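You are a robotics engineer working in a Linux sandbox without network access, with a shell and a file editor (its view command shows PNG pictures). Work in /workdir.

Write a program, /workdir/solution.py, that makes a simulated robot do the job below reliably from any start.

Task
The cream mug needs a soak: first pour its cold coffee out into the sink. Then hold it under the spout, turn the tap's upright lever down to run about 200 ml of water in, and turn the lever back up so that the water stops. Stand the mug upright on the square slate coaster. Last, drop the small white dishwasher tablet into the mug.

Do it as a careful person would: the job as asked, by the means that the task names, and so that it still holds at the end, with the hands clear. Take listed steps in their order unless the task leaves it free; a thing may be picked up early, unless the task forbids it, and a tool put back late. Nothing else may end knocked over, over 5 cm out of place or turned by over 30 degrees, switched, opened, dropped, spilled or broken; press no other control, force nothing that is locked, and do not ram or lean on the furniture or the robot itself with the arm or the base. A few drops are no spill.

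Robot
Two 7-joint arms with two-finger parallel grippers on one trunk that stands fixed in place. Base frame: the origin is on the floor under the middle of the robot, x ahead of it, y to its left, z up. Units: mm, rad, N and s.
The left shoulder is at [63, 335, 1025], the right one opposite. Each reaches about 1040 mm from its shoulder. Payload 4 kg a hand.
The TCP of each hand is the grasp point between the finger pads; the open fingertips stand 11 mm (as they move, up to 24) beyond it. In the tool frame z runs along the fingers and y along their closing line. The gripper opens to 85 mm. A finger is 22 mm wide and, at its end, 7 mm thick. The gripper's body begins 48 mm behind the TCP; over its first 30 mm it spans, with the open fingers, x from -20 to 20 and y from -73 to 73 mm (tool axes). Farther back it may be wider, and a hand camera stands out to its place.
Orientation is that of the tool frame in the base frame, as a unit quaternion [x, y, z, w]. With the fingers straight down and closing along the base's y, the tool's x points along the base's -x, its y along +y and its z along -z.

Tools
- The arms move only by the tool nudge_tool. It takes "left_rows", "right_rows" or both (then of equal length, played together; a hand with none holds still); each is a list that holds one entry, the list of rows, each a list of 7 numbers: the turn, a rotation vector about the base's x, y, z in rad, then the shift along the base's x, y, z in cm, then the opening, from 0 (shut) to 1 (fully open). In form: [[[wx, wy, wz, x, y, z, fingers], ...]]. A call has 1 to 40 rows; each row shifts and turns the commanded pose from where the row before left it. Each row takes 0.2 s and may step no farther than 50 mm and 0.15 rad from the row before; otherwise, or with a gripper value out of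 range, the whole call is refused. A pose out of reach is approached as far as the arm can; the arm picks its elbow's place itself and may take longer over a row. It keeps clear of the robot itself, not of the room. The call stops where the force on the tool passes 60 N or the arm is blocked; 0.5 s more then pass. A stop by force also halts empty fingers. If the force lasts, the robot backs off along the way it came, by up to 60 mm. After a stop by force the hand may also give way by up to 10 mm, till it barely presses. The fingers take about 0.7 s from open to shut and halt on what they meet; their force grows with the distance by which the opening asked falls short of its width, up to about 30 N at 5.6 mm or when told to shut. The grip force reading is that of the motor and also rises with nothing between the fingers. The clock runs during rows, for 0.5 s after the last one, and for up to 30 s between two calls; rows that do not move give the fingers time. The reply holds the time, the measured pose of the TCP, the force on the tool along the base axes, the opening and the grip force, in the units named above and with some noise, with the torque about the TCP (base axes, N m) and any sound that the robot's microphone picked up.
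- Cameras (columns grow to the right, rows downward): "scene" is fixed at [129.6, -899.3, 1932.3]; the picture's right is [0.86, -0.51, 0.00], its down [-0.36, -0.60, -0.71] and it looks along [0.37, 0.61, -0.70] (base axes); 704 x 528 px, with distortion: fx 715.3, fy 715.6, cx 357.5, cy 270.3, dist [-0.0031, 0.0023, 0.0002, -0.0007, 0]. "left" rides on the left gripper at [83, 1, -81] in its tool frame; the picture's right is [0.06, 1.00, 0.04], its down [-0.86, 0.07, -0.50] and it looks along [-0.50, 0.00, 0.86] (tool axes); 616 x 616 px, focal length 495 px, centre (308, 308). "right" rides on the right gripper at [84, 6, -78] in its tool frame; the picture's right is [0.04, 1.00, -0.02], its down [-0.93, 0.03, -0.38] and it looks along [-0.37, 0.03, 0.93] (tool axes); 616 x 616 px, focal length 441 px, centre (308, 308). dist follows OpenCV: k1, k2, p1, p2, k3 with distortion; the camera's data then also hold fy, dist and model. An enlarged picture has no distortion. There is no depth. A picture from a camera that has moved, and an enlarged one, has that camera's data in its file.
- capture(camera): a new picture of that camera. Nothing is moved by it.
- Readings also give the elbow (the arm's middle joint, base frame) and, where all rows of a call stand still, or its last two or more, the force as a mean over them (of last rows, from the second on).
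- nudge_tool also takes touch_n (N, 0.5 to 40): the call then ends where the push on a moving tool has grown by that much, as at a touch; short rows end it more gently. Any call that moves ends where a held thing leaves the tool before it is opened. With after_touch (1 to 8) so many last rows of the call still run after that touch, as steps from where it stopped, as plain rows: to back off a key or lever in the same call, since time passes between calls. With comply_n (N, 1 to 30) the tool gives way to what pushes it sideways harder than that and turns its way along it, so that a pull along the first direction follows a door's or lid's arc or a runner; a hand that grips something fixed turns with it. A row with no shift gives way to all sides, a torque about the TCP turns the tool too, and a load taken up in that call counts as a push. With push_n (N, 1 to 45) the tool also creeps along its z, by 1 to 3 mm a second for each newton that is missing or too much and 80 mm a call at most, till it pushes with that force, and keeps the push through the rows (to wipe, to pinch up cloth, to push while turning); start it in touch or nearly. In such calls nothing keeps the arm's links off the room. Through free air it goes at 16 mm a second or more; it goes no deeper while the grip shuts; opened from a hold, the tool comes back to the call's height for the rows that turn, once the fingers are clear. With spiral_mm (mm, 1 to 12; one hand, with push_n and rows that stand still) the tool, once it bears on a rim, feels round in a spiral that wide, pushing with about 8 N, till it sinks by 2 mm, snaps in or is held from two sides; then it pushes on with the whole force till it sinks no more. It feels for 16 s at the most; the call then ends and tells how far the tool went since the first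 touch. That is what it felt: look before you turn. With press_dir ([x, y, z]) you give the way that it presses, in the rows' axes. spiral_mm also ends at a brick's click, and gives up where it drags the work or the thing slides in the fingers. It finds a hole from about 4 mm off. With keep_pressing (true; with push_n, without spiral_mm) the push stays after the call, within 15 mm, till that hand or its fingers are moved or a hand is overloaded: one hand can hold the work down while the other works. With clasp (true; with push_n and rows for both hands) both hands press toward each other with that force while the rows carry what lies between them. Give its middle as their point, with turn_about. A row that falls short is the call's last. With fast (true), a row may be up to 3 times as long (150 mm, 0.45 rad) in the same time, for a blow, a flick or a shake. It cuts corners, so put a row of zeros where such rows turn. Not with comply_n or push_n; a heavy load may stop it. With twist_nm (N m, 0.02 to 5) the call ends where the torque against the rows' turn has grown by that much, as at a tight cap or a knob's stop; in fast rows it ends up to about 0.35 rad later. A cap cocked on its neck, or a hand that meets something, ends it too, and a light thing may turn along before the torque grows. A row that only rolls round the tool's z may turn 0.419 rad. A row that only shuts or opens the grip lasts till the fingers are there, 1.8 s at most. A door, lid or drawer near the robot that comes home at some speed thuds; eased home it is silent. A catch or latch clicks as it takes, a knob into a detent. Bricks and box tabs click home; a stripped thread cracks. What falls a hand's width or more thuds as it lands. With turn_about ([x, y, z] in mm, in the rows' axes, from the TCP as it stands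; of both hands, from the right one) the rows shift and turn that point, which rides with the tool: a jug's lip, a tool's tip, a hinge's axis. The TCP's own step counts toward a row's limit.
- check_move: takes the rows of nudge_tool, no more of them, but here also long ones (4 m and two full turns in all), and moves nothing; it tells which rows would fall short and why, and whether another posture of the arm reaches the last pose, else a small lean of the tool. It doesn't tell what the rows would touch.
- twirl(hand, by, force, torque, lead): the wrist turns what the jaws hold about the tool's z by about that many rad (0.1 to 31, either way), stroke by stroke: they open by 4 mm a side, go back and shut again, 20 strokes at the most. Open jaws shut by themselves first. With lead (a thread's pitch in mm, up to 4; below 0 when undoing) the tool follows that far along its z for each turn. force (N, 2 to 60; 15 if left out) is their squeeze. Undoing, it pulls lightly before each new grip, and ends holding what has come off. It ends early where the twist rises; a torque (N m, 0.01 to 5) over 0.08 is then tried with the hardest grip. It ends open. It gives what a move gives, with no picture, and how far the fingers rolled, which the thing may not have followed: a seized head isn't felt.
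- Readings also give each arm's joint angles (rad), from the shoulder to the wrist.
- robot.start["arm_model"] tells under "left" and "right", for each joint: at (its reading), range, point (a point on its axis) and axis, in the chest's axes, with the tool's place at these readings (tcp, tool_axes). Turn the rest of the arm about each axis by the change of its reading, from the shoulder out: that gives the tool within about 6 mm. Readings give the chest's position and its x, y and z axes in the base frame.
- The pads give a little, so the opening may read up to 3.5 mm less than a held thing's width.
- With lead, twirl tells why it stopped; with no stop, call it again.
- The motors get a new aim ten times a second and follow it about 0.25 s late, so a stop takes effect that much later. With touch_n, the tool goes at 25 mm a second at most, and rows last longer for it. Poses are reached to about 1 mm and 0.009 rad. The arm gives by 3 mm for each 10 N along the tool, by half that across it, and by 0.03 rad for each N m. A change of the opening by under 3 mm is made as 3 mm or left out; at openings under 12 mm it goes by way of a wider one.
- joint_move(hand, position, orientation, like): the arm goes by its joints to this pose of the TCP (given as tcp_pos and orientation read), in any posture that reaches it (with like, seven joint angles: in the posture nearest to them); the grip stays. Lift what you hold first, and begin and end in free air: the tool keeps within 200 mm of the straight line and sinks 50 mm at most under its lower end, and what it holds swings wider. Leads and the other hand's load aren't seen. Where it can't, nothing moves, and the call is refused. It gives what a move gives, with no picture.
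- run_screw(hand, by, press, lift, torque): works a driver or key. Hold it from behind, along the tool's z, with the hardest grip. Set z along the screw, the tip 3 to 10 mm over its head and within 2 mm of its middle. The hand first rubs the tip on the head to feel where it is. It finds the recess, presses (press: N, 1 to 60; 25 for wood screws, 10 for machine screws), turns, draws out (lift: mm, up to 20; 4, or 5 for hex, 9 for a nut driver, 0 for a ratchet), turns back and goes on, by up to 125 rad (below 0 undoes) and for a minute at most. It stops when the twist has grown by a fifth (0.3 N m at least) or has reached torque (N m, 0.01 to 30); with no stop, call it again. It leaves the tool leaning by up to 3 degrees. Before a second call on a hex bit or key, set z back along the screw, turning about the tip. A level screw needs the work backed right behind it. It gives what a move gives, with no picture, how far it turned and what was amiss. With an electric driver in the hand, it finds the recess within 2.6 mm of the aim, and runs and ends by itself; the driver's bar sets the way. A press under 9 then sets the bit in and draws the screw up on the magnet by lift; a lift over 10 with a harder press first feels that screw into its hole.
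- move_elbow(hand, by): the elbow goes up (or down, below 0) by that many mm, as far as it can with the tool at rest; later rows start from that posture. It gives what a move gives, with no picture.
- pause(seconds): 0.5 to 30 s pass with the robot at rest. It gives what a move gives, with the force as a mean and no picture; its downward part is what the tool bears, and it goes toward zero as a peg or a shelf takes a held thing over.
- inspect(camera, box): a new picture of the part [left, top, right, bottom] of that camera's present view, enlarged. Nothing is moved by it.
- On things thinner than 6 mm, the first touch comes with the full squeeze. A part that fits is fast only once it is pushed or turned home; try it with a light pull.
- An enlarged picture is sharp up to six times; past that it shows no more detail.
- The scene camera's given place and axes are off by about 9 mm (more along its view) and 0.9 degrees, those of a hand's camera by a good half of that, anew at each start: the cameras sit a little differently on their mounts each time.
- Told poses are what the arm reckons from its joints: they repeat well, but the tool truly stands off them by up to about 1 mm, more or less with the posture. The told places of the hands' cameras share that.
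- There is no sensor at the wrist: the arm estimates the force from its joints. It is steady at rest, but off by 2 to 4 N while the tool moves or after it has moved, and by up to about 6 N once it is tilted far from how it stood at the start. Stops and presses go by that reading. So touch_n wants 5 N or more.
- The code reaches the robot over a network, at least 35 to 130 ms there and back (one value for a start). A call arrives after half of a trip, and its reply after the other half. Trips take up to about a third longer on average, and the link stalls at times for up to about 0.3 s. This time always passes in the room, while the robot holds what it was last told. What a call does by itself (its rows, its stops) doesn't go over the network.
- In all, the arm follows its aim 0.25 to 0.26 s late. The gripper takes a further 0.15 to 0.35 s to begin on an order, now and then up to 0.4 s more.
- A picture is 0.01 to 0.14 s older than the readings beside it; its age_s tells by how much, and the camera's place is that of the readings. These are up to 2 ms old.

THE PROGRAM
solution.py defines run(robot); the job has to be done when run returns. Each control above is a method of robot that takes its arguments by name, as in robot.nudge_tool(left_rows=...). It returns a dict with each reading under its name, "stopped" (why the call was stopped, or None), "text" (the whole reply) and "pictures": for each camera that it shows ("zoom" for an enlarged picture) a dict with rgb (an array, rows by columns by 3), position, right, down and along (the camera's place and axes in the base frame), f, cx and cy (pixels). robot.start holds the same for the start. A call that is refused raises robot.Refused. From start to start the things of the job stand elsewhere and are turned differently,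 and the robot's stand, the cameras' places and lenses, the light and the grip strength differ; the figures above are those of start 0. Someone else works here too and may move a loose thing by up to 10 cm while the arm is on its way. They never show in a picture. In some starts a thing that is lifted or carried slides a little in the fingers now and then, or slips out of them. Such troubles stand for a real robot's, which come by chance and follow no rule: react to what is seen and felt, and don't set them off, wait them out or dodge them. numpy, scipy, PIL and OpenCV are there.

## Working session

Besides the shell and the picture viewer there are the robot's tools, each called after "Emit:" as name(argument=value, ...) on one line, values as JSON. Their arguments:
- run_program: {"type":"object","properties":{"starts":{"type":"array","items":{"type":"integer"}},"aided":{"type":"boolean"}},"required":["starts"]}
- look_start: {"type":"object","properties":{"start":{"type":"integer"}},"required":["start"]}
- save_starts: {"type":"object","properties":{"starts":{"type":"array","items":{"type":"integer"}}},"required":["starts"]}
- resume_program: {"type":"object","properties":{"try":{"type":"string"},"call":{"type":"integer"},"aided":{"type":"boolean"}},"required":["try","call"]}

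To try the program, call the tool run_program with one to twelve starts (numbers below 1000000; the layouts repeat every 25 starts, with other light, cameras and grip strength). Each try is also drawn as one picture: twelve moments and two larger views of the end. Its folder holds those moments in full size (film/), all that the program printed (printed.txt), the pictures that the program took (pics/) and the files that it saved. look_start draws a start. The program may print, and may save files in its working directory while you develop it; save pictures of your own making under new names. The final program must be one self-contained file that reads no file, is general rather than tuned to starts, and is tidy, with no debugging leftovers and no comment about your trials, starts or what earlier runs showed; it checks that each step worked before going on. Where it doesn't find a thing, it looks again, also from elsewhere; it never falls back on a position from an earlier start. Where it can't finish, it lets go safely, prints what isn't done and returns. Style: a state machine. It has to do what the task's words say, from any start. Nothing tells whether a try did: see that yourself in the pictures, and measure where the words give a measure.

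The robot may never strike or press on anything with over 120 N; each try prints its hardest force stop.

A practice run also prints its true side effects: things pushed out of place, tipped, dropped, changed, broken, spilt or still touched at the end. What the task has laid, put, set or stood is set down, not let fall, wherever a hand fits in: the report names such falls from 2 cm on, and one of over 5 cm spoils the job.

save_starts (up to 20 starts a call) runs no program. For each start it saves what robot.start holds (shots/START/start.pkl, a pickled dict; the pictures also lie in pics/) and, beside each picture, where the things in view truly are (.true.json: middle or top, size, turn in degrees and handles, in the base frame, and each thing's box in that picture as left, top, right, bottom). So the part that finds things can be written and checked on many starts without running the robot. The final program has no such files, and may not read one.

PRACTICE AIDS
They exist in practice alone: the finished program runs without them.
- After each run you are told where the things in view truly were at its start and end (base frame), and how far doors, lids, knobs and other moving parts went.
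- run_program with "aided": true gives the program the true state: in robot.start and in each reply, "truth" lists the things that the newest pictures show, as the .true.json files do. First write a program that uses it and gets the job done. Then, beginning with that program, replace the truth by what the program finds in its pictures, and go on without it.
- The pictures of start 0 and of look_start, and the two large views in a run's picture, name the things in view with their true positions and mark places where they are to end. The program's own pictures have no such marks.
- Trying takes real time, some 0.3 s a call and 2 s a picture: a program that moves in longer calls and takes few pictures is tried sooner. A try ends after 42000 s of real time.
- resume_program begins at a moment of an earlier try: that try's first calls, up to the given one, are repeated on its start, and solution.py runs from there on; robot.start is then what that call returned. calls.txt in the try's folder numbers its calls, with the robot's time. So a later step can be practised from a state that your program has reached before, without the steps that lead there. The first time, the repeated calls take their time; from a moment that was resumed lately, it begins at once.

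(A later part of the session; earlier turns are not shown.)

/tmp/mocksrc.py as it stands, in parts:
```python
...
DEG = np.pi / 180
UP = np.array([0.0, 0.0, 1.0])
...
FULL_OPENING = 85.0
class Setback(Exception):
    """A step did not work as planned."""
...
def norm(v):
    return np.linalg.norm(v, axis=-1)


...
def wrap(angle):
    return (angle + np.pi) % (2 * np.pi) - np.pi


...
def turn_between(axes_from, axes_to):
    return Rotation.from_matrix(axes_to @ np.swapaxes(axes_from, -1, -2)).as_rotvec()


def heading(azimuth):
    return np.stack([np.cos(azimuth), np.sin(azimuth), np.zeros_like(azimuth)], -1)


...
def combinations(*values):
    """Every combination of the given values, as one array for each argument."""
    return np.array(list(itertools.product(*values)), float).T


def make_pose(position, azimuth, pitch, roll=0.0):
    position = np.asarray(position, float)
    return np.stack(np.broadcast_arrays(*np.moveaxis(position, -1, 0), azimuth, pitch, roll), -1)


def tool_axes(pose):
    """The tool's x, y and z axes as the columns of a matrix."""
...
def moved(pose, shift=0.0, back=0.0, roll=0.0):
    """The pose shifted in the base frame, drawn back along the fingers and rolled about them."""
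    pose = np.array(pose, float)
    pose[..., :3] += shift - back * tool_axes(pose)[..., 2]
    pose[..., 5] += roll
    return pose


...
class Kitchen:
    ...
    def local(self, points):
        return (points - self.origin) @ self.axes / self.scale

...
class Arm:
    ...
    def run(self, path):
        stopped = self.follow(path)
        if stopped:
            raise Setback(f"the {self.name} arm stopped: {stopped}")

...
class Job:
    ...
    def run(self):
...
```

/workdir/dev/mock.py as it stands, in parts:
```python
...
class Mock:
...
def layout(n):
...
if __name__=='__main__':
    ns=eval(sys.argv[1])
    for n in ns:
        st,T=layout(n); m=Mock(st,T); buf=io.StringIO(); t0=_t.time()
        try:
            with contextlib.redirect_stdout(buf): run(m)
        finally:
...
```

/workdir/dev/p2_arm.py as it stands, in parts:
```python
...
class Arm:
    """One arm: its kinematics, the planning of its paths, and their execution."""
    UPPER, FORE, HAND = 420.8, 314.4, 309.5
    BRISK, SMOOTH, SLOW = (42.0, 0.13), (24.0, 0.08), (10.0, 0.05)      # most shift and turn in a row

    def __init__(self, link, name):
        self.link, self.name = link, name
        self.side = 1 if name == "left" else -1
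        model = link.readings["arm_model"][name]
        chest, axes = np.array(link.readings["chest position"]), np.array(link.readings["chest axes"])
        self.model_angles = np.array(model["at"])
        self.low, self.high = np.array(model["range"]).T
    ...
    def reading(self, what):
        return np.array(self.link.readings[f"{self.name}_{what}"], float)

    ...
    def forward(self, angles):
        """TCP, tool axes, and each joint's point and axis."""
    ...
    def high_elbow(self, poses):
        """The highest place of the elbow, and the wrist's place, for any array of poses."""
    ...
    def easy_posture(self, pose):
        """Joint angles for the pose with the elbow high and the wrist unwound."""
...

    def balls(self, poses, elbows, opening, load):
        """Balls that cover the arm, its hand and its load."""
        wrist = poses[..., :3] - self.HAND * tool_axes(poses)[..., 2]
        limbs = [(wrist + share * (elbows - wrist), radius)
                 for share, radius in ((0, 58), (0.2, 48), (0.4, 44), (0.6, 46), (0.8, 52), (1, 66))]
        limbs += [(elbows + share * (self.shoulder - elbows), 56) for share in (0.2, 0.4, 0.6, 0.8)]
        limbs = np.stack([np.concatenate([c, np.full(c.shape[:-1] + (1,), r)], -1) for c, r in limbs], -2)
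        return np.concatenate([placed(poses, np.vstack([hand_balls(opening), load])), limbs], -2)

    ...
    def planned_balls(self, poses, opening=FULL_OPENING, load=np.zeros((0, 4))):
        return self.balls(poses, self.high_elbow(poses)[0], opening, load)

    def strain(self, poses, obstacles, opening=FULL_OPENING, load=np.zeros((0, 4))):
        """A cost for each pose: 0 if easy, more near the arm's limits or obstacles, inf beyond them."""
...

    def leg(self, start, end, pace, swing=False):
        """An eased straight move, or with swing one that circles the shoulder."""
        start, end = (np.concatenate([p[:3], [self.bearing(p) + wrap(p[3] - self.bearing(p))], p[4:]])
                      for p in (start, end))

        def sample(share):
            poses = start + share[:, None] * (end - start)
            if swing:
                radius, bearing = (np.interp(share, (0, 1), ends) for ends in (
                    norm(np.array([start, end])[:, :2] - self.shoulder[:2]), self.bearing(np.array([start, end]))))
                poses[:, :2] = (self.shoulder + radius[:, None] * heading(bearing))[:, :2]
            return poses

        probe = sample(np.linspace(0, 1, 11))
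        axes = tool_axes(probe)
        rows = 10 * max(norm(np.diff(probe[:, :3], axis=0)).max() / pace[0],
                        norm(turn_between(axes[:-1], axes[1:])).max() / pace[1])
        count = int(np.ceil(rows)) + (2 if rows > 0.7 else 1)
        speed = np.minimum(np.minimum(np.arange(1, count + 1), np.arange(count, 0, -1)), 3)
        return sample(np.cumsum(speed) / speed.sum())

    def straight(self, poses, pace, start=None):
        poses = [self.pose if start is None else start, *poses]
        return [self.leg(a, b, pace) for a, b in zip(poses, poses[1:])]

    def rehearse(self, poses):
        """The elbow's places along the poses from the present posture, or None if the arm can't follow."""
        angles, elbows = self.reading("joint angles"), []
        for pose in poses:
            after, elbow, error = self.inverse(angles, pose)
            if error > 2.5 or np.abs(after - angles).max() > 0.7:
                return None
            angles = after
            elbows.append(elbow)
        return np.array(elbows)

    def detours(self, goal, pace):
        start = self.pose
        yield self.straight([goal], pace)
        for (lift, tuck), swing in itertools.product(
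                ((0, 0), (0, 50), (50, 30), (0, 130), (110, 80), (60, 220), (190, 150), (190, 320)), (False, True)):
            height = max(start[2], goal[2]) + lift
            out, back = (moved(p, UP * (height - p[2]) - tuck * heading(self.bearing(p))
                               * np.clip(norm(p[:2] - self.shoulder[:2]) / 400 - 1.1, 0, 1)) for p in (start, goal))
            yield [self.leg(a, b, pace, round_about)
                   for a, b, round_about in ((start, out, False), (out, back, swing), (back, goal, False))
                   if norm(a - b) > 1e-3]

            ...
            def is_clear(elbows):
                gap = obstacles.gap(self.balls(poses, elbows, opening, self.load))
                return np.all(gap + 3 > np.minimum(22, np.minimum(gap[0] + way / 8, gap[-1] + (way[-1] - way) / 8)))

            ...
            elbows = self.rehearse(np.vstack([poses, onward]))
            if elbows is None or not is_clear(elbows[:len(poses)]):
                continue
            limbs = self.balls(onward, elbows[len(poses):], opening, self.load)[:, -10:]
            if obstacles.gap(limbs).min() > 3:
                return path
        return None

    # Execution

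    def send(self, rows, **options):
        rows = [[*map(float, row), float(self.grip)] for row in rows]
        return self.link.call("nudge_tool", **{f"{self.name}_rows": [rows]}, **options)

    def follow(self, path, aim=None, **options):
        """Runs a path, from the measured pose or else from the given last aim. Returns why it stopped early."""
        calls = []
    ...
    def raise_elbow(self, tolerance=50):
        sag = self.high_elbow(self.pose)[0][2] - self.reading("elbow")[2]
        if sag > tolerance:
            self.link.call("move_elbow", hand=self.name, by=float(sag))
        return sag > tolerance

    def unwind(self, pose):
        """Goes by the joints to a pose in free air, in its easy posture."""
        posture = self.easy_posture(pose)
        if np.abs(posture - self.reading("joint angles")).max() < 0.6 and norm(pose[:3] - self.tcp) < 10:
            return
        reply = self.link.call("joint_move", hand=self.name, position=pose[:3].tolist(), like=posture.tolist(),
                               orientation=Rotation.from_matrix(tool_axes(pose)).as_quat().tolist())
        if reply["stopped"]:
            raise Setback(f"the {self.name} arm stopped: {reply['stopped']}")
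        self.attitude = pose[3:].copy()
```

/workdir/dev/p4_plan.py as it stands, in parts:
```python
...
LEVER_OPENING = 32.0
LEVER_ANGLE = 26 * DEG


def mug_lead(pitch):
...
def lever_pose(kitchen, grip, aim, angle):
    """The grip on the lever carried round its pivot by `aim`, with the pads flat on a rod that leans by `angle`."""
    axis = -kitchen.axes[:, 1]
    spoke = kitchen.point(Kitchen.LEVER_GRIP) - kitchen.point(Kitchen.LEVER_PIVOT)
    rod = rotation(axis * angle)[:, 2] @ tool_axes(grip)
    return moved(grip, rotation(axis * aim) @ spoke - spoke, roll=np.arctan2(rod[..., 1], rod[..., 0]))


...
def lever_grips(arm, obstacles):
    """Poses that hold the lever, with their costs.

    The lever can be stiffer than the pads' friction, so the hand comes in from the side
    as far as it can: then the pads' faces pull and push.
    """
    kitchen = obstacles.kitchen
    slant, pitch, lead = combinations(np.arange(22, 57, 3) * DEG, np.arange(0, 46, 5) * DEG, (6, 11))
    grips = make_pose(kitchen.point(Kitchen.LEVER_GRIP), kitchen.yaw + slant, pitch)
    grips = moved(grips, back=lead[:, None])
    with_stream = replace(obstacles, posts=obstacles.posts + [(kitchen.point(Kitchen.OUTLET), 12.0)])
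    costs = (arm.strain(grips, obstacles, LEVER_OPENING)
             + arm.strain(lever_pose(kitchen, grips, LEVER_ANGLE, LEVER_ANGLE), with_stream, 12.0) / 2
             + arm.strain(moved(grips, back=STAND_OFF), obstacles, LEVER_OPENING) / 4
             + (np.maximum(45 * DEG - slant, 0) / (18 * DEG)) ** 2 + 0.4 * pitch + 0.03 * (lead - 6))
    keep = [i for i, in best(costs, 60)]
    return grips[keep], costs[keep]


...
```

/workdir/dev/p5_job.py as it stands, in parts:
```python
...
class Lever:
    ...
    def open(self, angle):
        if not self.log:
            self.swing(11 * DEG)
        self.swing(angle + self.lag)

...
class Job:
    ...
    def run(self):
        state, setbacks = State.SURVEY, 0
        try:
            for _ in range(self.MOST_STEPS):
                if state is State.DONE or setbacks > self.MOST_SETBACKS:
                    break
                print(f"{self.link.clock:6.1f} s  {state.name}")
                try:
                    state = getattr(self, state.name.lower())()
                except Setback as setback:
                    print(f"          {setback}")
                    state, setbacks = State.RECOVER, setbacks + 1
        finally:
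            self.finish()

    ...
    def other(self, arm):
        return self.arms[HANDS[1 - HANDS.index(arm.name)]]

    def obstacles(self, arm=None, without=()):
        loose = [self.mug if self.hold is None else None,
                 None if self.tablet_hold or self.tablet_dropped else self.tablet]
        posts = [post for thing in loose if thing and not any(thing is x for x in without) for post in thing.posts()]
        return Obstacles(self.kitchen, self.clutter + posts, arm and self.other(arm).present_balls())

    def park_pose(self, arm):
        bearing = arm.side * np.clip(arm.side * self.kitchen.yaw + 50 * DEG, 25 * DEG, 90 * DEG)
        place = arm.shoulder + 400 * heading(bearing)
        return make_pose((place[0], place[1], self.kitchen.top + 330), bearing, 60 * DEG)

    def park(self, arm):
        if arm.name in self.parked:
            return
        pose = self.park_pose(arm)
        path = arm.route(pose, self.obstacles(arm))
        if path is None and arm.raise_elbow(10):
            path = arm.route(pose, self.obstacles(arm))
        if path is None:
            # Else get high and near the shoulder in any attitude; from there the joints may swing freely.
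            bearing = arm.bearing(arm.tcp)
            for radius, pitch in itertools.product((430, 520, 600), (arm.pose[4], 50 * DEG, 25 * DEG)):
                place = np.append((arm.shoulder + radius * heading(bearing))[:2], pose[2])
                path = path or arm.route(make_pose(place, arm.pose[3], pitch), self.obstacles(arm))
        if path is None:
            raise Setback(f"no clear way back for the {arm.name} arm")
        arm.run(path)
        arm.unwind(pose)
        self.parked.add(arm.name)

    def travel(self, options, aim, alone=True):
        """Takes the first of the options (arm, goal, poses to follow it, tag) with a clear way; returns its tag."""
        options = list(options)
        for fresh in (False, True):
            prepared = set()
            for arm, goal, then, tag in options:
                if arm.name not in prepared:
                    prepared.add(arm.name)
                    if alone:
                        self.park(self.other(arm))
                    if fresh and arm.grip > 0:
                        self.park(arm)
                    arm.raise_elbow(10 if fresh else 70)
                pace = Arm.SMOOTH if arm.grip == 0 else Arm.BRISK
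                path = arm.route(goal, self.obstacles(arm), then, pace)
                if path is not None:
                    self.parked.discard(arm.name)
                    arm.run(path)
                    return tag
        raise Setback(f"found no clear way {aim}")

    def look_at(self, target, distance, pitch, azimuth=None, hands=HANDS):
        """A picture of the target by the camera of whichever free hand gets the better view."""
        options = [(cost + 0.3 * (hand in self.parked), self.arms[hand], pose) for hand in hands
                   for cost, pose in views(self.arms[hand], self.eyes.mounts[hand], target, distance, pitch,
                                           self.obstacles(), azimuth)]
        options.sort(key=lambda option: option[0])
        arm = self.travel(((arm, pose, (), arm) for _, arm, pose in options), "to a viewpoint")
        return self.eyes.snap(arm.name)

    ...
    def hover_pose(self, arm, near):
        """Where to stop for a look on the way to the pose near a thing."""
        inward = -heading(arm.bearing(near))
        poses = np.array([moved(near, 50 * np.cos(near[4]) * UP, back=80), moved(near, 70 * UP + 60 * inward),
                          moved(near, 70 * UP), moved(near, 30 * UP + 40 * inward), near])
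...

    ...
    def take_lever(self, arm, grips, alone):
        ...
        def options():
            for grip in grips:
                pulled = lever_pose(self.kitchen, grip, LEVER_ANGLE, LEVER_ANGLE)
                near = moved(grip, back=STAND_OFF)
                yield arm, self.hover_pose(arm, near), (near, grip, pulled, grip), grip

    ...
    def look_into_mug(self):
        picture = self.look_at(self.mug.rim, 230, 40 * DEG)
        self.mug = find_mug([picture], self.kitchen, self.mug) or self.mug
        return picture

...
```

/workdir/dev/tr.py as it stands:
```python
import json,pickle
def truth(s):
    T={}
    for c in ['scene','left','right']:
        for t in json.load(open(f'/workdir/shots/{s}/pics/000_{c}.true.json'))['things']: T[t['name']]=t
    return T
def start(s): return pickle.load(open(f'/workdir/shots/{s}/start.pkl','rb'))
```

```bash
cd /workdir/dev && (OMP_NUM_THREADS=1 timeout 60 python3 -u - <<'E' 2>&1 | cut -c1-190 | grep -v "held:" | head -42
import mock
st,T=mock.layout(21); m=mock.Mock(st,T); print({n:m.k.local(mock.np.array(T[n]['centre'])).round() for n in ('mug','slate coaster','dishwasher tablet')}, m.k.local(mock.np.zeros(3))); mock.run(m)
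E
); (OMP_NUM_THREADS=1 timeout 40 python3 -u - <<'E' 2>&1 | cut -c1-190 | grep -v "held:" | head -42
import mock
st,T=mock.layout(23); m=mock.Mock(st,T); print({n:m.k.local(mock.np.array(T[n]['centre'])).round() for n in ('mug','slate coaster','dishwasher tablet')}, m.k.local(mock.np.zeros(3))); mock.run(m)
E
)
```

```text
{'mug': array([-183., -468.,   47.]), 'slate coaster': array([  -7., -389.,    3.]), 'dishwasher tablet': array([-112., -329.,    8.])} [-773.5   20.1 -909.3]
   0.0 s  SURVEY
            to a viewpoint: left #0/10 at [-226.  133.  378.] az -27 pitch 30 err 0.2 q [-0.2 -0.2 -0.4  1.9 -0.5  0.5  0.5]
            to a viewpoint: right #0/10 at [-241. -114.  372.] az 23 pitch 30 err 0.2 q [-0.2 -0.1 -0.5  1.8 -0.4  0.4  0.3]
            to a viewpoint: right #0/20 at [-182. -402.  337.] az 12 pitch 40 err 0.2 q [-0.3  0.1 -0.   1.6 -0.7  0.8  0.9]
            to a viewpoint: right #0/20 at [-248. -505.  338.] az -20 pitch 40 err 0.0 q [-0.4 -0.1 -0.1  1.8 -0.1  0.6  0.1]
  34.8 s  PICK_MUG
            to the mug: right #0/12 at [-191. -442.  229.] az -55 pitch 75 err 0.1 q [-0.2  0.4 -0.2  1.1  0.3  1.4 -1. ]
  46.3 s  CARRY_MUG
  46.4 s  SET_DOWN
            to stand the mug down: right #0/50 at [-247. -272.  105.] az 45 pitch 75 err 0.0 q [-0.5  0.5 -0.9  1.7  0.3  1.   0.5]
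  57.7 s  PICK_MUG
            to the mug: left #0/12 at [-258. -122.  166.] az -85 pitch 20 err 0.0 q [ 0.7  0.6  0.6  1.9 -1.8  1.3  2.3]
  83.3 s  CARRY_MUG
  83.4 s  POUR
            over the bowl: left #0/40 at [-50. -40.  70.] az -47 pitch 20 err 0.0 q [ 0.7  0.8  0.6  1.9 -2.5  1.   2.4]
 102.4 s  CARRY_MUG
 102.5 s  FILL
            under the spout: left #0/21 at [32.  3. 19.] az -16 pitch 20 err 0.5 q [ 1.   1.1  1.   1.7 -3.   0.6  2.2]
            to the lever: right #0/16 at [ 110. -168.  190.] az 40 pitch 0 err 0.1 q [-0.2  1.  -0.4  1.3 -2.   0.8  2.6]
            lever 0 [233.  -64.5 138. ]
            swing t 121.7 aim 11.0 angle 11.1 F [ 0.   0.  -0.2] w 11.0
            swing t 123.0 aim 26.0 angle 26.0 F [ 0.   0.  -0.6] w 11.0
            swing t 126.7 aim -2.0 angle -1.9 F [ 0.   0.  -1.7] w 11.0
            swing t 127.4 aim -4.0 angle -3.9 F [ 0.   0.  -1.7] w 11.0
            swing t 128.1 aim -3.9 angle -3.9 F [ 0.   0.  -1.7] w 11.0
            flow 95 swept*flow 171
          the mug holds 171 ml
            swing t 132.2 aim 5.1 angle 5.1 F [ 0.   0.  -1.7] w 11.0
            swing t 135.1 aim -2.0 angle -2.0 F [ 0.   0.  -1.9] w 11.0
            swing t 135.8 aim -4.0 angle -3.9 F [ 0.   0.  -1.9] w 11.0
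            swing t 136.5 aim -3.9 angle -3.9 F [ 0.   0.  -1.9] w 11.0
            flow 95 swept*flow 193
          the mug holds 194 ml
            lever 0 [233.  -64.5 138. ]
 143.8 s  CARRY_MUG
 143.9 s  SET_DOWN
          found no clear way to stand the mug down
 160.9 s  RECOVER
 161.6 s  CARRY_MUG
 161.7 s  SET_DOWN
          found no clear way to stand the mug down
{'mug': array([-253., -434.,   47.]), 'slate coaster': array([ 237., -346.,    3.]), 'dishwasher tablet': array([-101., -429.,    8.])} [-818.3 -272.4 -918.4]
   0.0 s  SURVEY
            to a viewpoint: left #0/10 at [-193.   65.  313.] az -18 pitch 40 err 0.0 q [-1.3 -0.2  0.7  1.8 -0.8  1.3  1.5]
            GAP -0.6255195997702003
            to a viewpoint: right #0/10 at [-311. -124.  312.] az 27 pitch 20 err 0.0 q [-1.6 -0.6 -2.9  1.2 -0.7  0.2  0.5]
            to a viewpoint: right #0/20 at [-250. -371.  299.] az 9 pitch 30 err 0.2 q [-1.8 -0.6 -2.6  1.1 -0.6  0.5  0.4]
            to a viewpoint: right #0/20 at [-247. -480.  336.] az -17 pitch 40 err 0.0 q [-1.8 -0.8 -2.3  0.6 -0.4  1.1 -0.2]
  34.0 s  PICK_MUG
            to the mug: left #0/12 at [-405. -458.  187.] az 8 pitch 30 err 0.0 q [-1.5 -1.5 -0.9  1.8 -0.6  1.4 -0.6]
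  52.4 s  CARRY_MUG
  52.5 s  POUR
            over the bowl: left #0/40 at [-50.  10.  70.] az 60 pitch 30 err 0.1 q [-1.2  0.7 -0.9  2.1  1.6  1.6 -2.6]
  81.5 s  CARRY_MUG
  81.6 s  SET_DOWN
            to stand the mug down: left #0/50 at [ -8. 339. 105.] az 28 pitch 30 err 0.2 q [-2.4  0.7 -1.   1.9  2.6  0.3 -2. ]
  91.7 s  PICK_MUG
            to the mug: left #0/12 at [-68. 291. 224.] az 38 pitch 60 err 0.0 q [-1.5  0.3  0.3  1.4  3.  -0.9 -2.9]
 102.8 s  CARRY_MUG
 102.9 s  SET_DOWN
            to stand the mug down: left #25/50 at [-67. 338. 105.] az 48 pitch 60 err 0.0 q [-1.5  0.5  0.3  1.6  2.9 -0.6 -3. ]
 110.4 s  PICK_MUG
            to the mug: left #2/12 at [-128.  291.  224.] az 38 pitch 60 err 0.2 q [-1.5  0.2  0.3  1.5  2.9 -0.9 -2.8]
 121.3 s  CARRY_MUG
 121.4 s  SET_DOWN
            to stand the mug down: left #25/50 at [-67. 338. 105.] az 48 pitch 60 err 0.0 q [-1.4  0.5  0.4  1.6  2.8 -0.6 -3. ]
 128.7 s  PICK_MUG
            to the mug: left #2/12 at [-128.  291.  224.] az 38 pitch 60 err 0.2 q [-1.4  0.2  0.4  1.5  2.9 -0.9 -2.8]
 139.4 s  CARRY_MUG
 139.5 s  SET_DOWN
            to stand the mug down: left #25/50 at [-67. 338. 105.] az 48 pitch 60 err 0.0 q [-1.4  0.5  0.5  1.6  2.8 -0.7 -2.9]
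 147.0 s  PICK_MUG
            to the mug: left #3/12 at [-128.  291.  224.] az 38 pitch 60 err 0.2 q [-1.4  0.2  0.5  1.5  2.9 -0.9 -2.8]
 157.7 s  CARRY_MUG
 157.8 s  SET_DOWN
            to stand the mug down: left #25/50 at [-67. 338. 105.] az 48 pitch 60 err 0.0 q [-1.3  0.5  0.5  1.6  2.7 -0.7 -2.9]
 165.3 s  PICK_MUG
            to the mug: left #4/12 at [-128.  291.  223.] az 38 pitch 60 err 0.2 q [-1.3  0.2  0.6  1.5  2.8 -0.9 -2.7]
 176.0 s  CARRY_MUG
 176.1 s  SET_DOWN
            to stand the mug down: left #25/50 at [-67. 338. 105.] az 48 pitch 60 err 0.0 q [-1.3  0.5  0.6  1.6  2.7 -0.7 -2.8]
 183.6 s  PICK_MUG
            to the mug: left #3/12 at [-118.  281.  223.] az 48 pitch 60 err 0.2 q [-1.1  0.2  0.7  1.5  2.9 -0.9 -3. ]
```

```bash
cd /workdir/dev && python3 - <<'E'
from tr import *
import numpy as np
s=start(0); print(s['arm_model']['left']['range']); print(s['arm_model']['left']['point']); print(s['arm_model']['right']['point'])
E
python3 - <<'E'
import re
p='/workdir/dev/p2_arm.py'; s=open(p).read()
a=s.index('    def detours(self, goal, pace):'); b=s.index('    # Execution')
new='''    def is_clear(self, poses, obstacles, elbows=None, open_end=False):
        """For any array of paths: whether they keep off all things, as far as their ends allow."""
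        opening = max(self.opening, self.grip * FULL_OPENING)
        high, wrist = self.high_elbow(poses)
        gap = obstacles.gap(self.balls(poses, high if elbows is None else elbows, opening, self.load))
        way = np.cumsum(norm(np.diff(poses[..., :3], axis=-2, prepend=poses[..., :1, :3])), -1)
        wanted = np.minimum(22, gap[..., :1] + way / 10)
        if not open_end:
            wanted = np.minimum(wanted, gap[..., -1:] + (way[..., -1:] - way) / 10)
        return np.all((gap + 3 > wanted) & (norm(wrist - self.shoulder) < self.UPPER + self.FORE + 2), -1)

    def exits(self, pose, obstacles):
        """A spread of places in free air from which a straight line leads to the pose."""
        turn, rise, length = combinations(np.arange(0, 360, 40) * DEG, np.arange(5, 86, 20) * DEG, (70, 150, 250, 360))
        shifts = length[:, None] * (heading(pose[3] + np.pi + turn) * np.cos(rise)[:, None] + UP * np.sin(rise)[:, None])
        lines = pose + np.linspace(0, 1, 8)[:, None] ** 1.5 * np.pad(shifts, ((0, 0), (0, 3)))[:, None]
        ends = lines[self.is_clear(lines, obstacles, open_end=True), -1]
        ends = ends[np.isfinite(self.strain(ends, obstacles, load=self.load))]
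        return np.vstack([pose, np.random.default_rng(0).permutation(ends)[:18]])

    def detours(self, goal, obstacles, pace, thorough):
        """Paths to try: straight, then up and over, or if thorough by way of any exits from both ends."""
        start = self.pose
        vias = []
        if thorough:
            pairs = sorted(itertools.product(self.exits(start, obstacles), self.exits(goal, obstacles)),
                           key=lambda pair: norm(np.diff([start, *pair, goal], axis=0)[:, :3]).sum())
            vias = [(*pair, swing) for pair in pairs for swing in (False, True)]
            middles = np.array([self.between(*via, np.linspace(0, 1, 9)) for via in vias])
            vias = [via for via, clear in zip(vias, self.is_clear(middles, obstacles)) if clear]
            vias = vias[:10] + vias[10::len(vias) // 30 + 1]
        else:
            yield self.straight([goal], pace)
            for lift, tuck in ((0, 0), (0, 50), (50, 30), (0, 130), (110, 80), (60, 220), (190, 150), (190, 320)):
                height = max(start[2], goal[2]) + lift
                ends = [moved(p, UP * (height - p[2]) - tuck * heading(self.bearing(p))
                              * np.clip(norm(p[:2] - self.shoulder[:2]) / 400 - 1.1, 0, 1)) for p in (start, goal)]
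                vias += [(*ends, False), (*ends, True)]
        for out, back, swing in vias:
            yield [self.leg(a, b, pace, round_about)
                   for a, b, round_about in ((start, out, False), (out, back, swing), (back, goal, False))
                   if norm(a - b) > 1e-3]

    def route(self, goal, obstacles, then=(), pace=BRISK, thorough=False):
        """A clear path to the goal, from which the arm can go straight on through `then`; or None."""
        for path in self.detours(goal, obstacles, pace, thorough):
            poses = np.vstack([self.pose, *path])
            if not self.is_clear(poses, obstacles):
                continue
            onward = np.vstack([goal, *self.straight(then, self.BRISK, goal)])
            elbows = self.rehearse(np.vstack([poses, onward]))
            if elbows is None or not self.is_clear(poses, obstacles, elbows[:len(poses)]):
                continue
            limbs = self.balls(onward, elbows[len(poses):], FULL_OPENING, self.load)[:, -10:]
            if obstacles.gap(limbs).min() > 3:
                return path
        return None

'''
s=s[:a]+new+s[b:]
a=s.index('    def leg(self, start'); b=s.index('    def straight(')
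new='''    def between(self, start, end, swing, shares):
        """Poses part way along the straight line, or with swing along a curve that circles the shoulder."""
        ends = np.array([start, end])
        ends[:, 3] = self.bearing(ends) + wrap(ends[:, 3] - self.bearing(ends))
        poses = ends[0] + shares[:, None] * (ends[1] - ends[0])
        if swing:
            radius = np.interp(shares, (0, 1), norm(ends[:, :2] - self.shoulder[:2]))
            bearing = np.interp(shares, (0, 1), self.bearing(ends))
            poses[:, :2] = (self.shoulder + radius[:, None] * heading(bearing))[:, :2]
        return poses

    def leg(self, start, end, pace, swing=False):
        """The rows of one move, eased in and out."""
        probe = self.between(start, end, swing, np.linspace(0, 1, 11))
        axes = tool_axes(probe)
        rows = 10 * max(norm(np.diff(probe[:, :3], axis=0)).max() / pace[0],
                        norm(turn_between(axes[:-1], axes[1:])).max() / pace[1])
        count = int(np.ceil(rows)) + (2 if rows > 0.7 else 1)
        speed = np.minimum(np.minimum(np.arange(1, count + 1), np.arange(count, 0, -1)), 3)
        return self.between(start, end, swing, np.cumsum(speed) / speed.sum())

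'''
s=s[:a]+new+s[b:]
open(p,'w').write(s)

p='/workdir/dev/p5_job.py'; s=open(p).read()
a=s.index('    def park(self, arm):'); b=s.index('    def look_at(')
new='''    def park(self, arm):
        if arm.name in self.parked:
            return
        pose, bearing = self.park_pose(arm), arm.bearing(arm.tcp)
        # Failing that pose, any other will do that is high and near the shoulder: there the joints may swing freely.
        goals = [pose] + [make_pose(np.append((arm.shoulder + radius * heading(bearing))[:2], pose[2]), arm.pose[3], pitch)
                          for radius in (430, 520, 600) for pitch in (arm.pose[4], 50 * DEG, 25 * DEG)]
        paths = (arm.route(goal, self.obstacles(arm), thorough=thorough) for goal in goals for thorough in (False, True))
        path = next((path for path in paths if path is not None), None)
        if path is None:
            arm.raise_elbow(10)
            raise Setback(f"no clear way back for the {arm.name} arm")
        arm.run(path)
        arm.unwind(pose)
        self.parked.add(arm.name)

    def travel(self, options, aim, alone=True):
        """Takes the first of the options (arm, goal, poses to follow it, tag) with a clear way; returns its tag."""
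        options = list(options)
        for fresh in (False, True):
            prepared = set()
            for rank, (arm, goal, then, tag) in enumerate(options):
                if arm.name not in prepared:
                    prepared.add(arm.name)
                    if alone:
                        self.park(self.other(arm))
                    if fresh and arm.grip > 0:
                        self.park(arm)
                    arm.raise_elbow(10 if fresh else 70)
                pace = Arm.SMOOTH if arm.grip == 0 else Arm.BRISK
                path = arm.route(goal, self.obstacles(arm), then, pace)
                if path is None and rank % 5 == 0:
                    path = arm.route(goal, self.obstacles(arm), then, pace, thorough=True)
                if path is not None:
                    self.parked.discard(arm.name)
                    arm.run(path)
                    return tag
        raise Setback(f"found no clear way {aim}")

'''
s=s[:a]+new+s[b:]
s=s.replace('''                yield arm, self.hover_pose(arm, near), (near, grip, pulled, grip), grip''','''                pushed = lever_pose(self.kitchen, grip, LEVER_PUSH, 0.0)
                yield arm, self.hover_pose(arm, near), (near, grip, pulled, pushed), grip''')
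open(p,'w').write(s)
p='/workdir/dev/p4_plan.py'; s=open(p).read()
s=s.replace('''LEVER_ANGLE = 26 * DEG
''','''LEVER_ANGLE = 26 * DEG
LEVER_PUSH = -9 * DEG   # the aim that presses the lever home, since the arm gives
''')
s=s.replace('''    costs = (arm.strain(grips, obstacles, LEVER_OPENING)
''','''    costs = (arm.strain(lever_pose(kitchen, grips, LEVER_PUSH, 0.0), obstacles, LEVER_OPENING)
''')
open(p,'w').write(s)
E
cat > /workdir/dev/mk2.sh <<'E'
#!/bin/bash
cd /workdir/dev; export OMP_NUM_THREADS=1
timeout 570 python3 mock.py "list($1)[0::2]" > /tmp/m1.txt 2>&1 & timeout 570 python3 mock.py "list($1)[1::2]" > /tmp/m2.txt 2>&1; wait
cat /tmp/m1.txt /tmp/m2.txt | sort -n | cut -c1-230
E
chmod +x mk2.sh
python3 - <<'E'
p='/workdir/dev/mock.py'; s=open(p).read()
s=s.replace('''        finally:
            if len(ns)==1: print(buf.getvalue())''','''        except Exception as e:
            if len(ns)==1: raise
            print(n,'EXC',repr(e)[:100]); continue
        finally:
            if len(ns)==1: print(buf.getvalue())''')
open(p,'w').write(s)
E
./mk2.sh "range(25)"
```

```text
[[-3.05433, 3.05433], [-2.19911, 2.19911], [-3.05433, 3.05433], [0.03491, 2.53073], [-3.05433, 3.05433], [-2.04204, 2.04204], [-3.05433, 3.05433]]
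[[60.0, 330.0, -128.4], [62.7, 334.6, 0.0], [144.4, 294.2, 189.7], [218.9, 243.3, 379.9], [375.4, 115.9, 432.5], [456.8, 53.6, 459.0], [456.7, 53.5, 291.6]]
[[60.0, -330.0, -128.4], [64.8, -332.5, 0.0], [98.4, -281.0, 201.3], [129.5, -221.5, 400.8], [313.0, -313.1, 438.7], [404.7, -362.1, 458.9], [404.9, -362.0, 291.5]]
0 yaw 1 t 184 cpu 7 picks 2 jm 4 gap 27 short 0 water 196 right az 40 pitch 0   The job is done. []
1 yaw -1 t 221 cpu 15 picks 3 jm 4 gap 19 short 2 water 194 right az 40 pitch 0   The job is done. []
2 yaw -2 t 180 cpu 6 picks 2 jm 4 gap 28 short 2 water 194 right az 43 pitch 0   The job is done. []
3 yaw 6 t 180 cpu 4 picks 2 jm 4 gap 25 short 0 water 191 right az 31 pitch 0   The job is done. []
4 yaw 2 t 234 cpu 10 picks 3 jm 5 gap 27 short 2 water 195 right az 37 pitch 0   The job is done. []
5 yaw 40 t 183 cpu 10 picks 2 jm 4 gap 10 short 1 water 194 left az 37 pitch 20   The job is done. []
6 yaw 43 t 225 cpu 6 picks 3 jm 5 gap 10 short 1 water 194 left az 40 pitch 15   The job is done. []
7 yaw 47 t 178 cpu 10 picks 2 jm 3 gap 19 short 2 water 196 left az 31 pitch 15   The job is done. []
9 yaw 43 t 491 cpu 9 picks 2 jm 4 gap 28 short 2 water 457 left az 40 pitch 0  STAND Not done: running the water in; standing the mug on the coas ['found no clear way to a viewpoint', 'found no clear way to a viewpoint']
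11 yaw 49 t 213 cpu 13 picks 3 jm 4 gap 22 short 2 water 196 left az 40 pitch 15   The job is done. []
13 yaw -5 t 260 cpu 17 picks 4 jm 6 gap 24 short 2 water 191 right az 43 pitch 0   The job is done. []
15 yaw 6 t 181 cpu 5 picks 2 jm 4 gap 27 short 2 water 191 right az 31 pitch 0   The job is done. []
17 yaw 1 t 233 cpu 11 picks 3 jm 5 gap 19 short 2 water 194 right az 37 pitch 0   The job is done. []
19 yaw 3 t 222 cpu 11 picks 3 jm 5 gap 16 short 0 water 195 right az 43 pitch 0   The job is done. []
```

```bash
cd /workdir/dev && python3 - <<'E'
p='/workdir/dev/mock.py'; s=open(p).read()
s=s.replace('''    ns=eval(sys.argv[1])
''','''    ns=eval(sys.argv[1])
    import signal
    def _alarm(*a): signal.alarm(1); raise TimeoutError()
    signal.signal(signal.SIGALRM,_alarm)
''').replace('''t0=_t.time()
''','''t0=_t.time(); signal.alarm(50)
        if len(ns)==1: print({n:m.k.local(np.array(T[n]['centre'])).round() for n in ('mug','slate coaster','dishwasher tablet')},T['mug']['yaw']-m.k.yaw/DEG, m.k.local(np.zeros(3)),m.k.yaw/DEG)
''').replace('''        finally:
            if len(ns)==1: print(buf''','''        finally:
            signal.alarm(0)
            if len(ns)==1: print(buf''')
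open(p,'w').write(s)
E
OMP_NUM_THREADS=1 python3 mock.py "[8]" 2>/dev/null | grep -v "held:\|swing" | cut -c1-190 | head -40
```

```text
{'mug': array([-158., -261.,   48.]), 'slate coaster': array([-147., -528.,    3.]), 'dishwasher tablet': array([-225., -396.,    8.])} 144.0 [-780.8  -10.5 -908.8] 7.0
   0.0 s  SURVEY
            to a viewpoint: left #0/10 at [-215.   59.  405.] az -25 pitch 40 err 0.0 q [-0.6 -0.1 -0.9  1.5 -0.   0.9 -0.1]
            to a viewpoint: right #0/10 at [-289. -147.  333.] az 24 pitch 30 err 0.0 q [-0.  -0.2 -0.4  1.9 -0.5  0.4  0.5]
            to a viewpoint: right #0/20 at [-231. -426.  315.] az 14 pitch 40 err 0.2 q [-0.1  0.   0.2  1.7 -0.7  0.8  1. ]
            to a viewpoint: right #0/20 at [-231. -477.  350.] az -32 pitch 50 err 0.0 q [ 0.1  0.1  0.   1.4  0.4  1.1 -0.6]
  35.6 s  PICK_MUG
            to the mug: right #0/12 at [-177. -246.  227.] az -37 pitch 75 err 0.2 q [ 0.4  0.6 -0.1  0.9  0.3  1.5 -1. ]
  47.1 s  CARRY_MUG
  47.2 s  SET_DOWN
            to stand the mug down: right #0/50 at [-246. -273.  105.] az 63 pitch 75 err 0.0 q [-0.3  0.5 -0.7  1.5  0.2  1.1  0.8]
  58.5 s  PICK_MUG
            to the mug: left #0/12 at [-253. -124.  165.] az -87 pitch 20 err 0.0 q [ 0.4  0.5  0.3  1.9 -1.7  1.2  2.3]
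  76.7 s  CARRY_MUG
  76.8 s  POUR
            over the bowl: left #0/40 at [-50. -40.  70.] az -44 pitch 20 err 0.0 q [ 0.5  0.8  0.4  1.9 -2.5  0.9  2.5]
  95.8 s  CARRY_MUG
  95.9 s  FILL
            under the spout: left #0/28 at [32.  2. 20.] az -14 pitch 20 err 0.5 q [ 0.9  1.1  0.9  1.8 -3.   0.6  2.2]
            to the lever: right #0/10 at [  97. -146.  189.] az 31 pitch 0 err 0.2 q [-0.3  1.3 -1.2  1.3  0.4 -0.3  0.7]
            lever 0 [233.  -64.5 138. ]
            flow 96 swept*flow 173
          the mug holds 173 ml
            flow 96 swept*flow 196
          the mug holds 196 ml
            lever 0 [233.  -64.5 138. ]
 140.0 s  CARRY_MUG
 140.1 s  SET_DOWN
```

```bash
cd /workdir/dev && python3 - <<'E'
p='/workdir/dev/p2_arm.py'; s=open(p).read()
s=s.replace('''            if error > 2.5 or np.abs(after - angles).max() > 0.7:
                return None
''','''            if error > 2.5 or np.abs(after - angles).max() > 0.7 or np.any(np.abs(after) > most):
                return None
''').replace('''        angles, elbows = self.reading("joint angles"), []
''','''        angles, elbows = self.reading("joint angles"), []
        most = np.maximum(np.abs(angles) + 0.08, self.WOUND_UP)
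''').replace('''    BRISK, SMOOTH, SLOW =''','''    WOUND_UP = 2.8      # paths keep the rolling joints short of this angle
    BRISK, SMOOTH, SLOW =''')
s=s.replace('''    def balls(self, poses, elbows''','''    def straight_wrist_pose(self, bearing, pitch, lean):
        """A pose with the hand in line with the forearm: there the wrist unwinds without tilting the hand."""
        pose = make_pose(self.shoulder + self.UPPER * (np.sin(lean) * heading(bearing) + np.cos(lean) * UP), bearing, pitch)
        return moved(pose, back=-self.FORE - self.HAND)

    def balls(self, poses, elbows''')
s=s.replace('''    def unwind(self, pose):
        """Goes by the joints to a pose in free air, in its easy posture."""
        posture = self.easy_posture(pose)
        if np.abs(posture - self.reading("joint angles")).max() < 0.6 and norm(pose[:3] - self.tcp) < 10:
            return
''','''    def unwind(self, pose, most_tilt=np.pi):
        """Goes by the joints to a pose in free air, in its easy posture, unless that would tilt the hand too far."""
        angles, posture = self.reading("joint angles"), self.easy_posture(pose)
        level = min(self.forward(between)[1][2] @ self.axes[2] for between in np.linspace(angles, posture, 12))
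        if level < np.cos(most_tilt) or (np.abs(posture - angles).max() < 0.6 and norm(pose[:3] - self.tcp) < 10):
            return
''')
open(p,'w').write(s)
p='/workdir/dev/p5_job.py'; s=open(p).read()
s=s.replace('''    def travel(self, options''','''    def freshen(self, arm):
        """Gets the arm out of a wound-up posture."""
        if not (self.hold and self.hold.arm is arm):
            return self.park(arm)
        for bearing, lean in itertools.product((arm.bearing(arm.tcp), self.park_pose(arm)[3]), (0.25, -0.3)):
            pose = arm.straight_wrist_pose(bearing, self.hold.pitch, lean)
            if self.obstacles(arm).gap(arm.planned_balls(pose, load=arm.load)) > 50:
                path = arm.route(pose, self.obstacles(arm), pace=Arm.SMOOTH, thorough=True)
                if path is not None:
                    arm.run(path)
                    arm.raise_elbow(4)
                    return arm.unwind(pose, most_tilt=16 * DEG)

    def travel(self, options''')
s=s.replace('''                    if fresh and arm.grip > 0:
                        self.park(arm)
''','''                    if fresh:
                        self.freshen(arm)
''')
s=s.replace('''                    arm.run(path)
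                    return tag
''','''                    arm.run(path)
                    if not then or arm.rehearse(np.vstack(arm.straight(then, Arm.BRISK))) is not None:
                        return tag
''')
s=s.replace('''        picture = self.look_at(self.mug.rim, 230, 40 * DEG)''','''        picture = self.look_at(self.mug.rim, 330, 35 * DEG)''')
open(p,'w').write(s)
E
./mk2.sh "[8,9,10,12,14,16,18,20,21,22,23,24]"
```

```text
8 yaw 7 t 210 cpu 10 picks 3 jm 4 gap 27 short 0 water 196 right az 31 pitch 0   The job is done. []
9 yaw 43 t 341 cpu 10 picks 3 jm 5 gap 23 short 0 water 159 left az 40 pitch 0  STAND Not done: dropping the tablet in ['found no clear way to the tablet', 'found no clear way to the tablet']
10 yaw -2 t 210 cpu 42 picks 3 jm 5 gap 27 short 0 water 195 right az 43 pitch 5   The job is done. []
12 EXC TimeoutError()
14 yaw 1 t 192 cpu 9 picks 2 jm 4 gap 27 short 0 water 191 right az 40 pitch 0   The job is done. []
16 yaw 41 t 184 cpu 12 picks 2 jm 4 gap 20 short 1 water 191 left az 31 pitch 20   The job is done. []
18 yaw 5 t 227 cpu 26 picks 3 jm 5 gap 27 short 1 water 195 right az 34 pitch 0   The job is done. ['no clear way back for the left arm']
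20 yaw -7 t 182 cpu 18 picks 2 jm 4 gap 21 short 0 water 196 right az 46 pitch 5   The job is done. []
21 yaw 5 t 220 cpu 12 picks 3 jm 5 gap 17 short 0 water 194 right az 40 pitch 0   The job is done. []
22 yaw 1 t 238 cpu 16 picks 4 jm 4 gap 19 short 0 water 194 right az 43 pitch 0   The job is done. []
23 yaw 52 t 240 cpu 13 picks 4 jm 4 gap -1 short 0 water 153 left az 43 pitch 5  STAND The job is done. []
24 yaw 43 t 176 cpu 9 picks 2 jm 4 gap 19 short 0 water 194 left az 31 pitch 20   The job is done. []
```

```bash
cd /workdir/dev && cat > mv.sh <<'E'
#!/bin/bash
cd /workdir/dev; OMP_NUM_THREADS=1 python3 mock.py "[$1]" 2>/dev/null | grep -v "held:\|swing\|  flow\|  lever 0\|viewpoint: " | cut -c1-170 | head -${2:-40}
E
chmod +x mv.sh; (./mv.sh 12 30 > /tmp/a.txt & ./mv.sh 9 36 >/tmp/b.txt; wait); cat /tmp/a.txt /tmp/b.txt; ./mv.sh 18 30
```

```text
{'mug': array([  27., -264.,   48.]), 'slate coaster': array([  65., -483.,    4.]), 'dishwasher tablet': array([-210., -244.,    9.])} -38.0 [-761.8  -75.6 -907.8] -38.0
   0.0 s  SURVEY
  35.8 s  PICK_MUG
            to the mug: right #0/12 at [-106. -178.  164.] az -32 pitch 20 err 0.0 q [-1.9 -1.1 -1.3  2.1 -0.4  0.5 -0.6]
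  48.1 s  CARRY_MUG
  48.2 s  POUR
            over the bowl: right #0/40 at [-10.  10.  70.] az 61 pitch 20 err 0.1 q [ 1.8 -1.   1.9  2.1  0.4 -0.2  0.7]
  75.1 s  CARRY_MUG
  75.2 s  SET_DOWN
            to stand the mug down: right #1/50 at [ -7. 338. 105.] az 48 pitch 20 err 0.1 q [ 0.7  0.9  0.9  1.5  0.7 -0.5 -1.3]
  92.2 s  PICK_MUG
            to the mug: left #0/12 at [-139.  296.  164.] az 18 pitch 20 err 0.2 q [ 0.3  0.7 -0.7  1.5  2.1  0.6 -1.9]
 121.6 s  CARRY_MUG
 121.7 s  FILL
            under the spout: left #0/10 at [32.  2. 43.] az -13 pitch 20 err 0.1 q [ 0.7  1.3 -0.7  0.6  1.6  0.3 -0.9]
            to the lever: right #0/31 at [ 128. -174.  200.] az 46 pitch 5 err 0.0 q [-0.6  0.6  0.4  1.8 -2.   1.3  2.3]
          the mug holds 179 ml
          the mug holds 195 ml
 162.0 s  CARRY_MUG
 162.1 s  SET_DOWN
            to stand the mug down: left #0/50 at [-68. 340. 105.] az -2 pitch 20 err 0.0 q [ 0.   1.  -0.9  1.2  2.3  0.2 -1.6]
 178.8 s  PICK_MUG
            to the mug: right #0/12 at [-140.  221.  163.] az 58 pitch 20 err 0.0 q [-2.5 -0.4 -2.6  2.   0.7 -0.6 -0.7]
 205.6 s  CARRY_MUG
 205.7 s  SET_DOWN
            to stand the mug down: right #3/50 at [ -7. 338. 105.] az 48 pitch 20 err 0.1 q [-2.6 -0.8 -2.6  1.4  0.5 -0.3 -0.9]
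 213.3 s  PICK_MUG
            to the mug: right #0/12 at [-99. 235. 163.] az 48 pitch 20 err 0.3 q [-2.4 -0.5 -2.4  1.9  0.5 -0.4 -0.7]
 224.2 s  CARRY_MUG
 224.3 s  SET_DOWN
{'mug': array([-276., -479.,   47.]), 'slate coaster': array([-100., -423.,    3.]), 'dishwasher tablet': array([-185., -674.,    8.])} -76.0 [-780.3  -38.4 -906.5] 43.0
   0.0 s  SURVEY
  34.8 s  PICK_MUG
            to the mug: right #0/12 at [-384. -364.  164.] az -43 pitch 20 err 0.0 q [-1.2 -1.  -1.6  1.9 -0.5  0.2 -0.5]
  46.1 s  CARRY_MUG
  46.2 s  POUR
            over the bowl: right #0/40 at [-50. -40.  70.] az 17 pitch 20 err 0.1 q [-1.9 -1.2 -2.3  0.8  1.3 -0.4 -2. ]
  71.0 s  CARRY_MUG
  71.1 s  SET_DOWN
            to stand the mug down: right #0/50 at [ -68. -270.  105.] az -3 pitch 20 err 0.0 q [-2.  -1.1 -2.2  1.1  1.1 -0.3 -1.8]
  80.6 s  PICK_MUG
            to the mug: left #0/12 at [-121. -218.  220.] az -43 pitch 60 err 0.0 q [-0.7  0.4 -1.1  1.4  0.5  1.1 -0.4]
 110.0 s  CARRY_MUG
 110.1 s  SET_DOWN
            to stand the mug down: left #0/50 at [ 45.   1. -65.] az -23 pitch 60 err 0.1 q [-0.9  0.7 -0.5  1.8  1.   0.3 -0.7]
 122.2 s  FILL_STANDING
          the hands can't reach spout and lever at once, so the mug stands under the spout
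            to the lever: left #0/12 at [ 116. -163.  187.] az 40 pitch 0 err 0.0 q [ 0.5  1.3  1.3  0.9  0.4  1.1 -1.6]
          the mug holds 150 ml
 147.5 s  FILL_STANDING
          the hands can't reach spout and lever at once, so the mug stands under the spout
            to the lever: left #0/12 at [ 116. -163.  187.] az 40 pitch 0 err 0.0 q [ 0.1  1.1 -0.1  0.8  1.6  1.6 -1.9]
          the mug holds 200 ml
 170.0 s  PICK_MUG
            to the mug: left #0/12 at [-27.  17.  49.] az -13 pitch 60 err 0.2 q [-0.3  0.3  0.2  1.9 -0.   0.4 -0. ]
 180.9 s  CARRY_MUG
 181.0 s  SET_DOWN
            to stand the mug down: left #0/50 at [-102. -421.  111.] az -53 pitch 60 err 0.1 q [ 0.2  0.7 -0.   1.1  0.   0.9 -0. ]
 194.7 s  CHECK_MUG
 196.1 s  PICK_TABLET
          found no clear way to the tablet
 196.1 s  RECOVER
 209.2 s  CHECK_MUG
 214.4 s  PICK_TABLET
          found no clear way to the tablet
 214.4 s  RECOVER
{'mug': array([-109., -501.,   47.]), 'slate coaster': array([ -32., -307.,    3.]), 'dishwasher tablet': array([-244., -299.,    8.])} -167.0 [-746.3    2.3 -907.5] 5.0
   0.0 s  SURVEY
  34.8 s  PICK_MUG
            to the mug: right #0/12 at [-164. -476.  219.] az -15 pitch 60 err 0.2 q [-0.4  0.3 -0.3  1.3  0.1  1.  -0.1]
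  45.7 s  CARRY_MUG
  45.8 s  SET_DOWN
            to stand the mug down: right #0/50 at [-188. -401.  105.] az 25 pitch 60 err 0.0 q [-0.8  0.4 -0.7  1.6 -0.   0.8  0.7]
  54.3 s  PICK_MUG
            to the mug: left #0/12 at [-173. -259.  164.] az -95 pitch 20 err 0.0 q [ 0.3  0.8 -0.2  1.1 -1.2  1.   1.8]
  80.1 s  CARRY_MUG
  80.2 s  POUR
            over the bowl: left #0/40 at [-50. -40.  70.] az -46 pitch 20 err 0.1 q [ 0.7  0.7  0.7  1.9 -2.4  0.9  2.3]
 104.7 s  CARRY_MUG
 104.8 s  FILL
            under the spout: left #0/30 at [33.  3. 23.] az -14 pitch 20 err 0.1 q [ 1.1  1.2  1.2  1.7 -2.7  0.6  1.7]
            to the lever: right #0/11 at [ 106. -150.  187.] az 34 pitch 0 err 0.0 q [-0.2  0.9 -0.5  1.3  1.  -0.6 -0.4]
          the mug holds 179 ml
          the mug holds 194 ml
 148.3 s  CARRY_MUG
 148.4 s  SET_DOWN
            to stand the mug down: left #0/50 at [ -34. -305.  111.] az -45 pitch 20 err 0.0 q [ 0.8  0.9  0.2  1.1 -2.5  0.2  2.3]
 168.6 s  CHECK_MUG
 170.2 s  PICK_TABLET
          no clear way back for the left arm
 172.2 s  RECOVER
 186.4 s  CHECK_MUG
 190.0 s  PICK_TABLET
            to the tablet: right #0/10 at [-244. -299.  174.] az -61 pitch 90 err 0.1 q [-0.3  0.5 -0.7  1.1  0.3  1.6 -1.4]
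 201.5 s  DROP_TABLET
            over the mug: right #0/10 at [ -40. -308.  139.] az 2 pitch 65 err 0.0 q [-0.3  0.8 -0.9  1.   0.7  1.2 -0.4]
```

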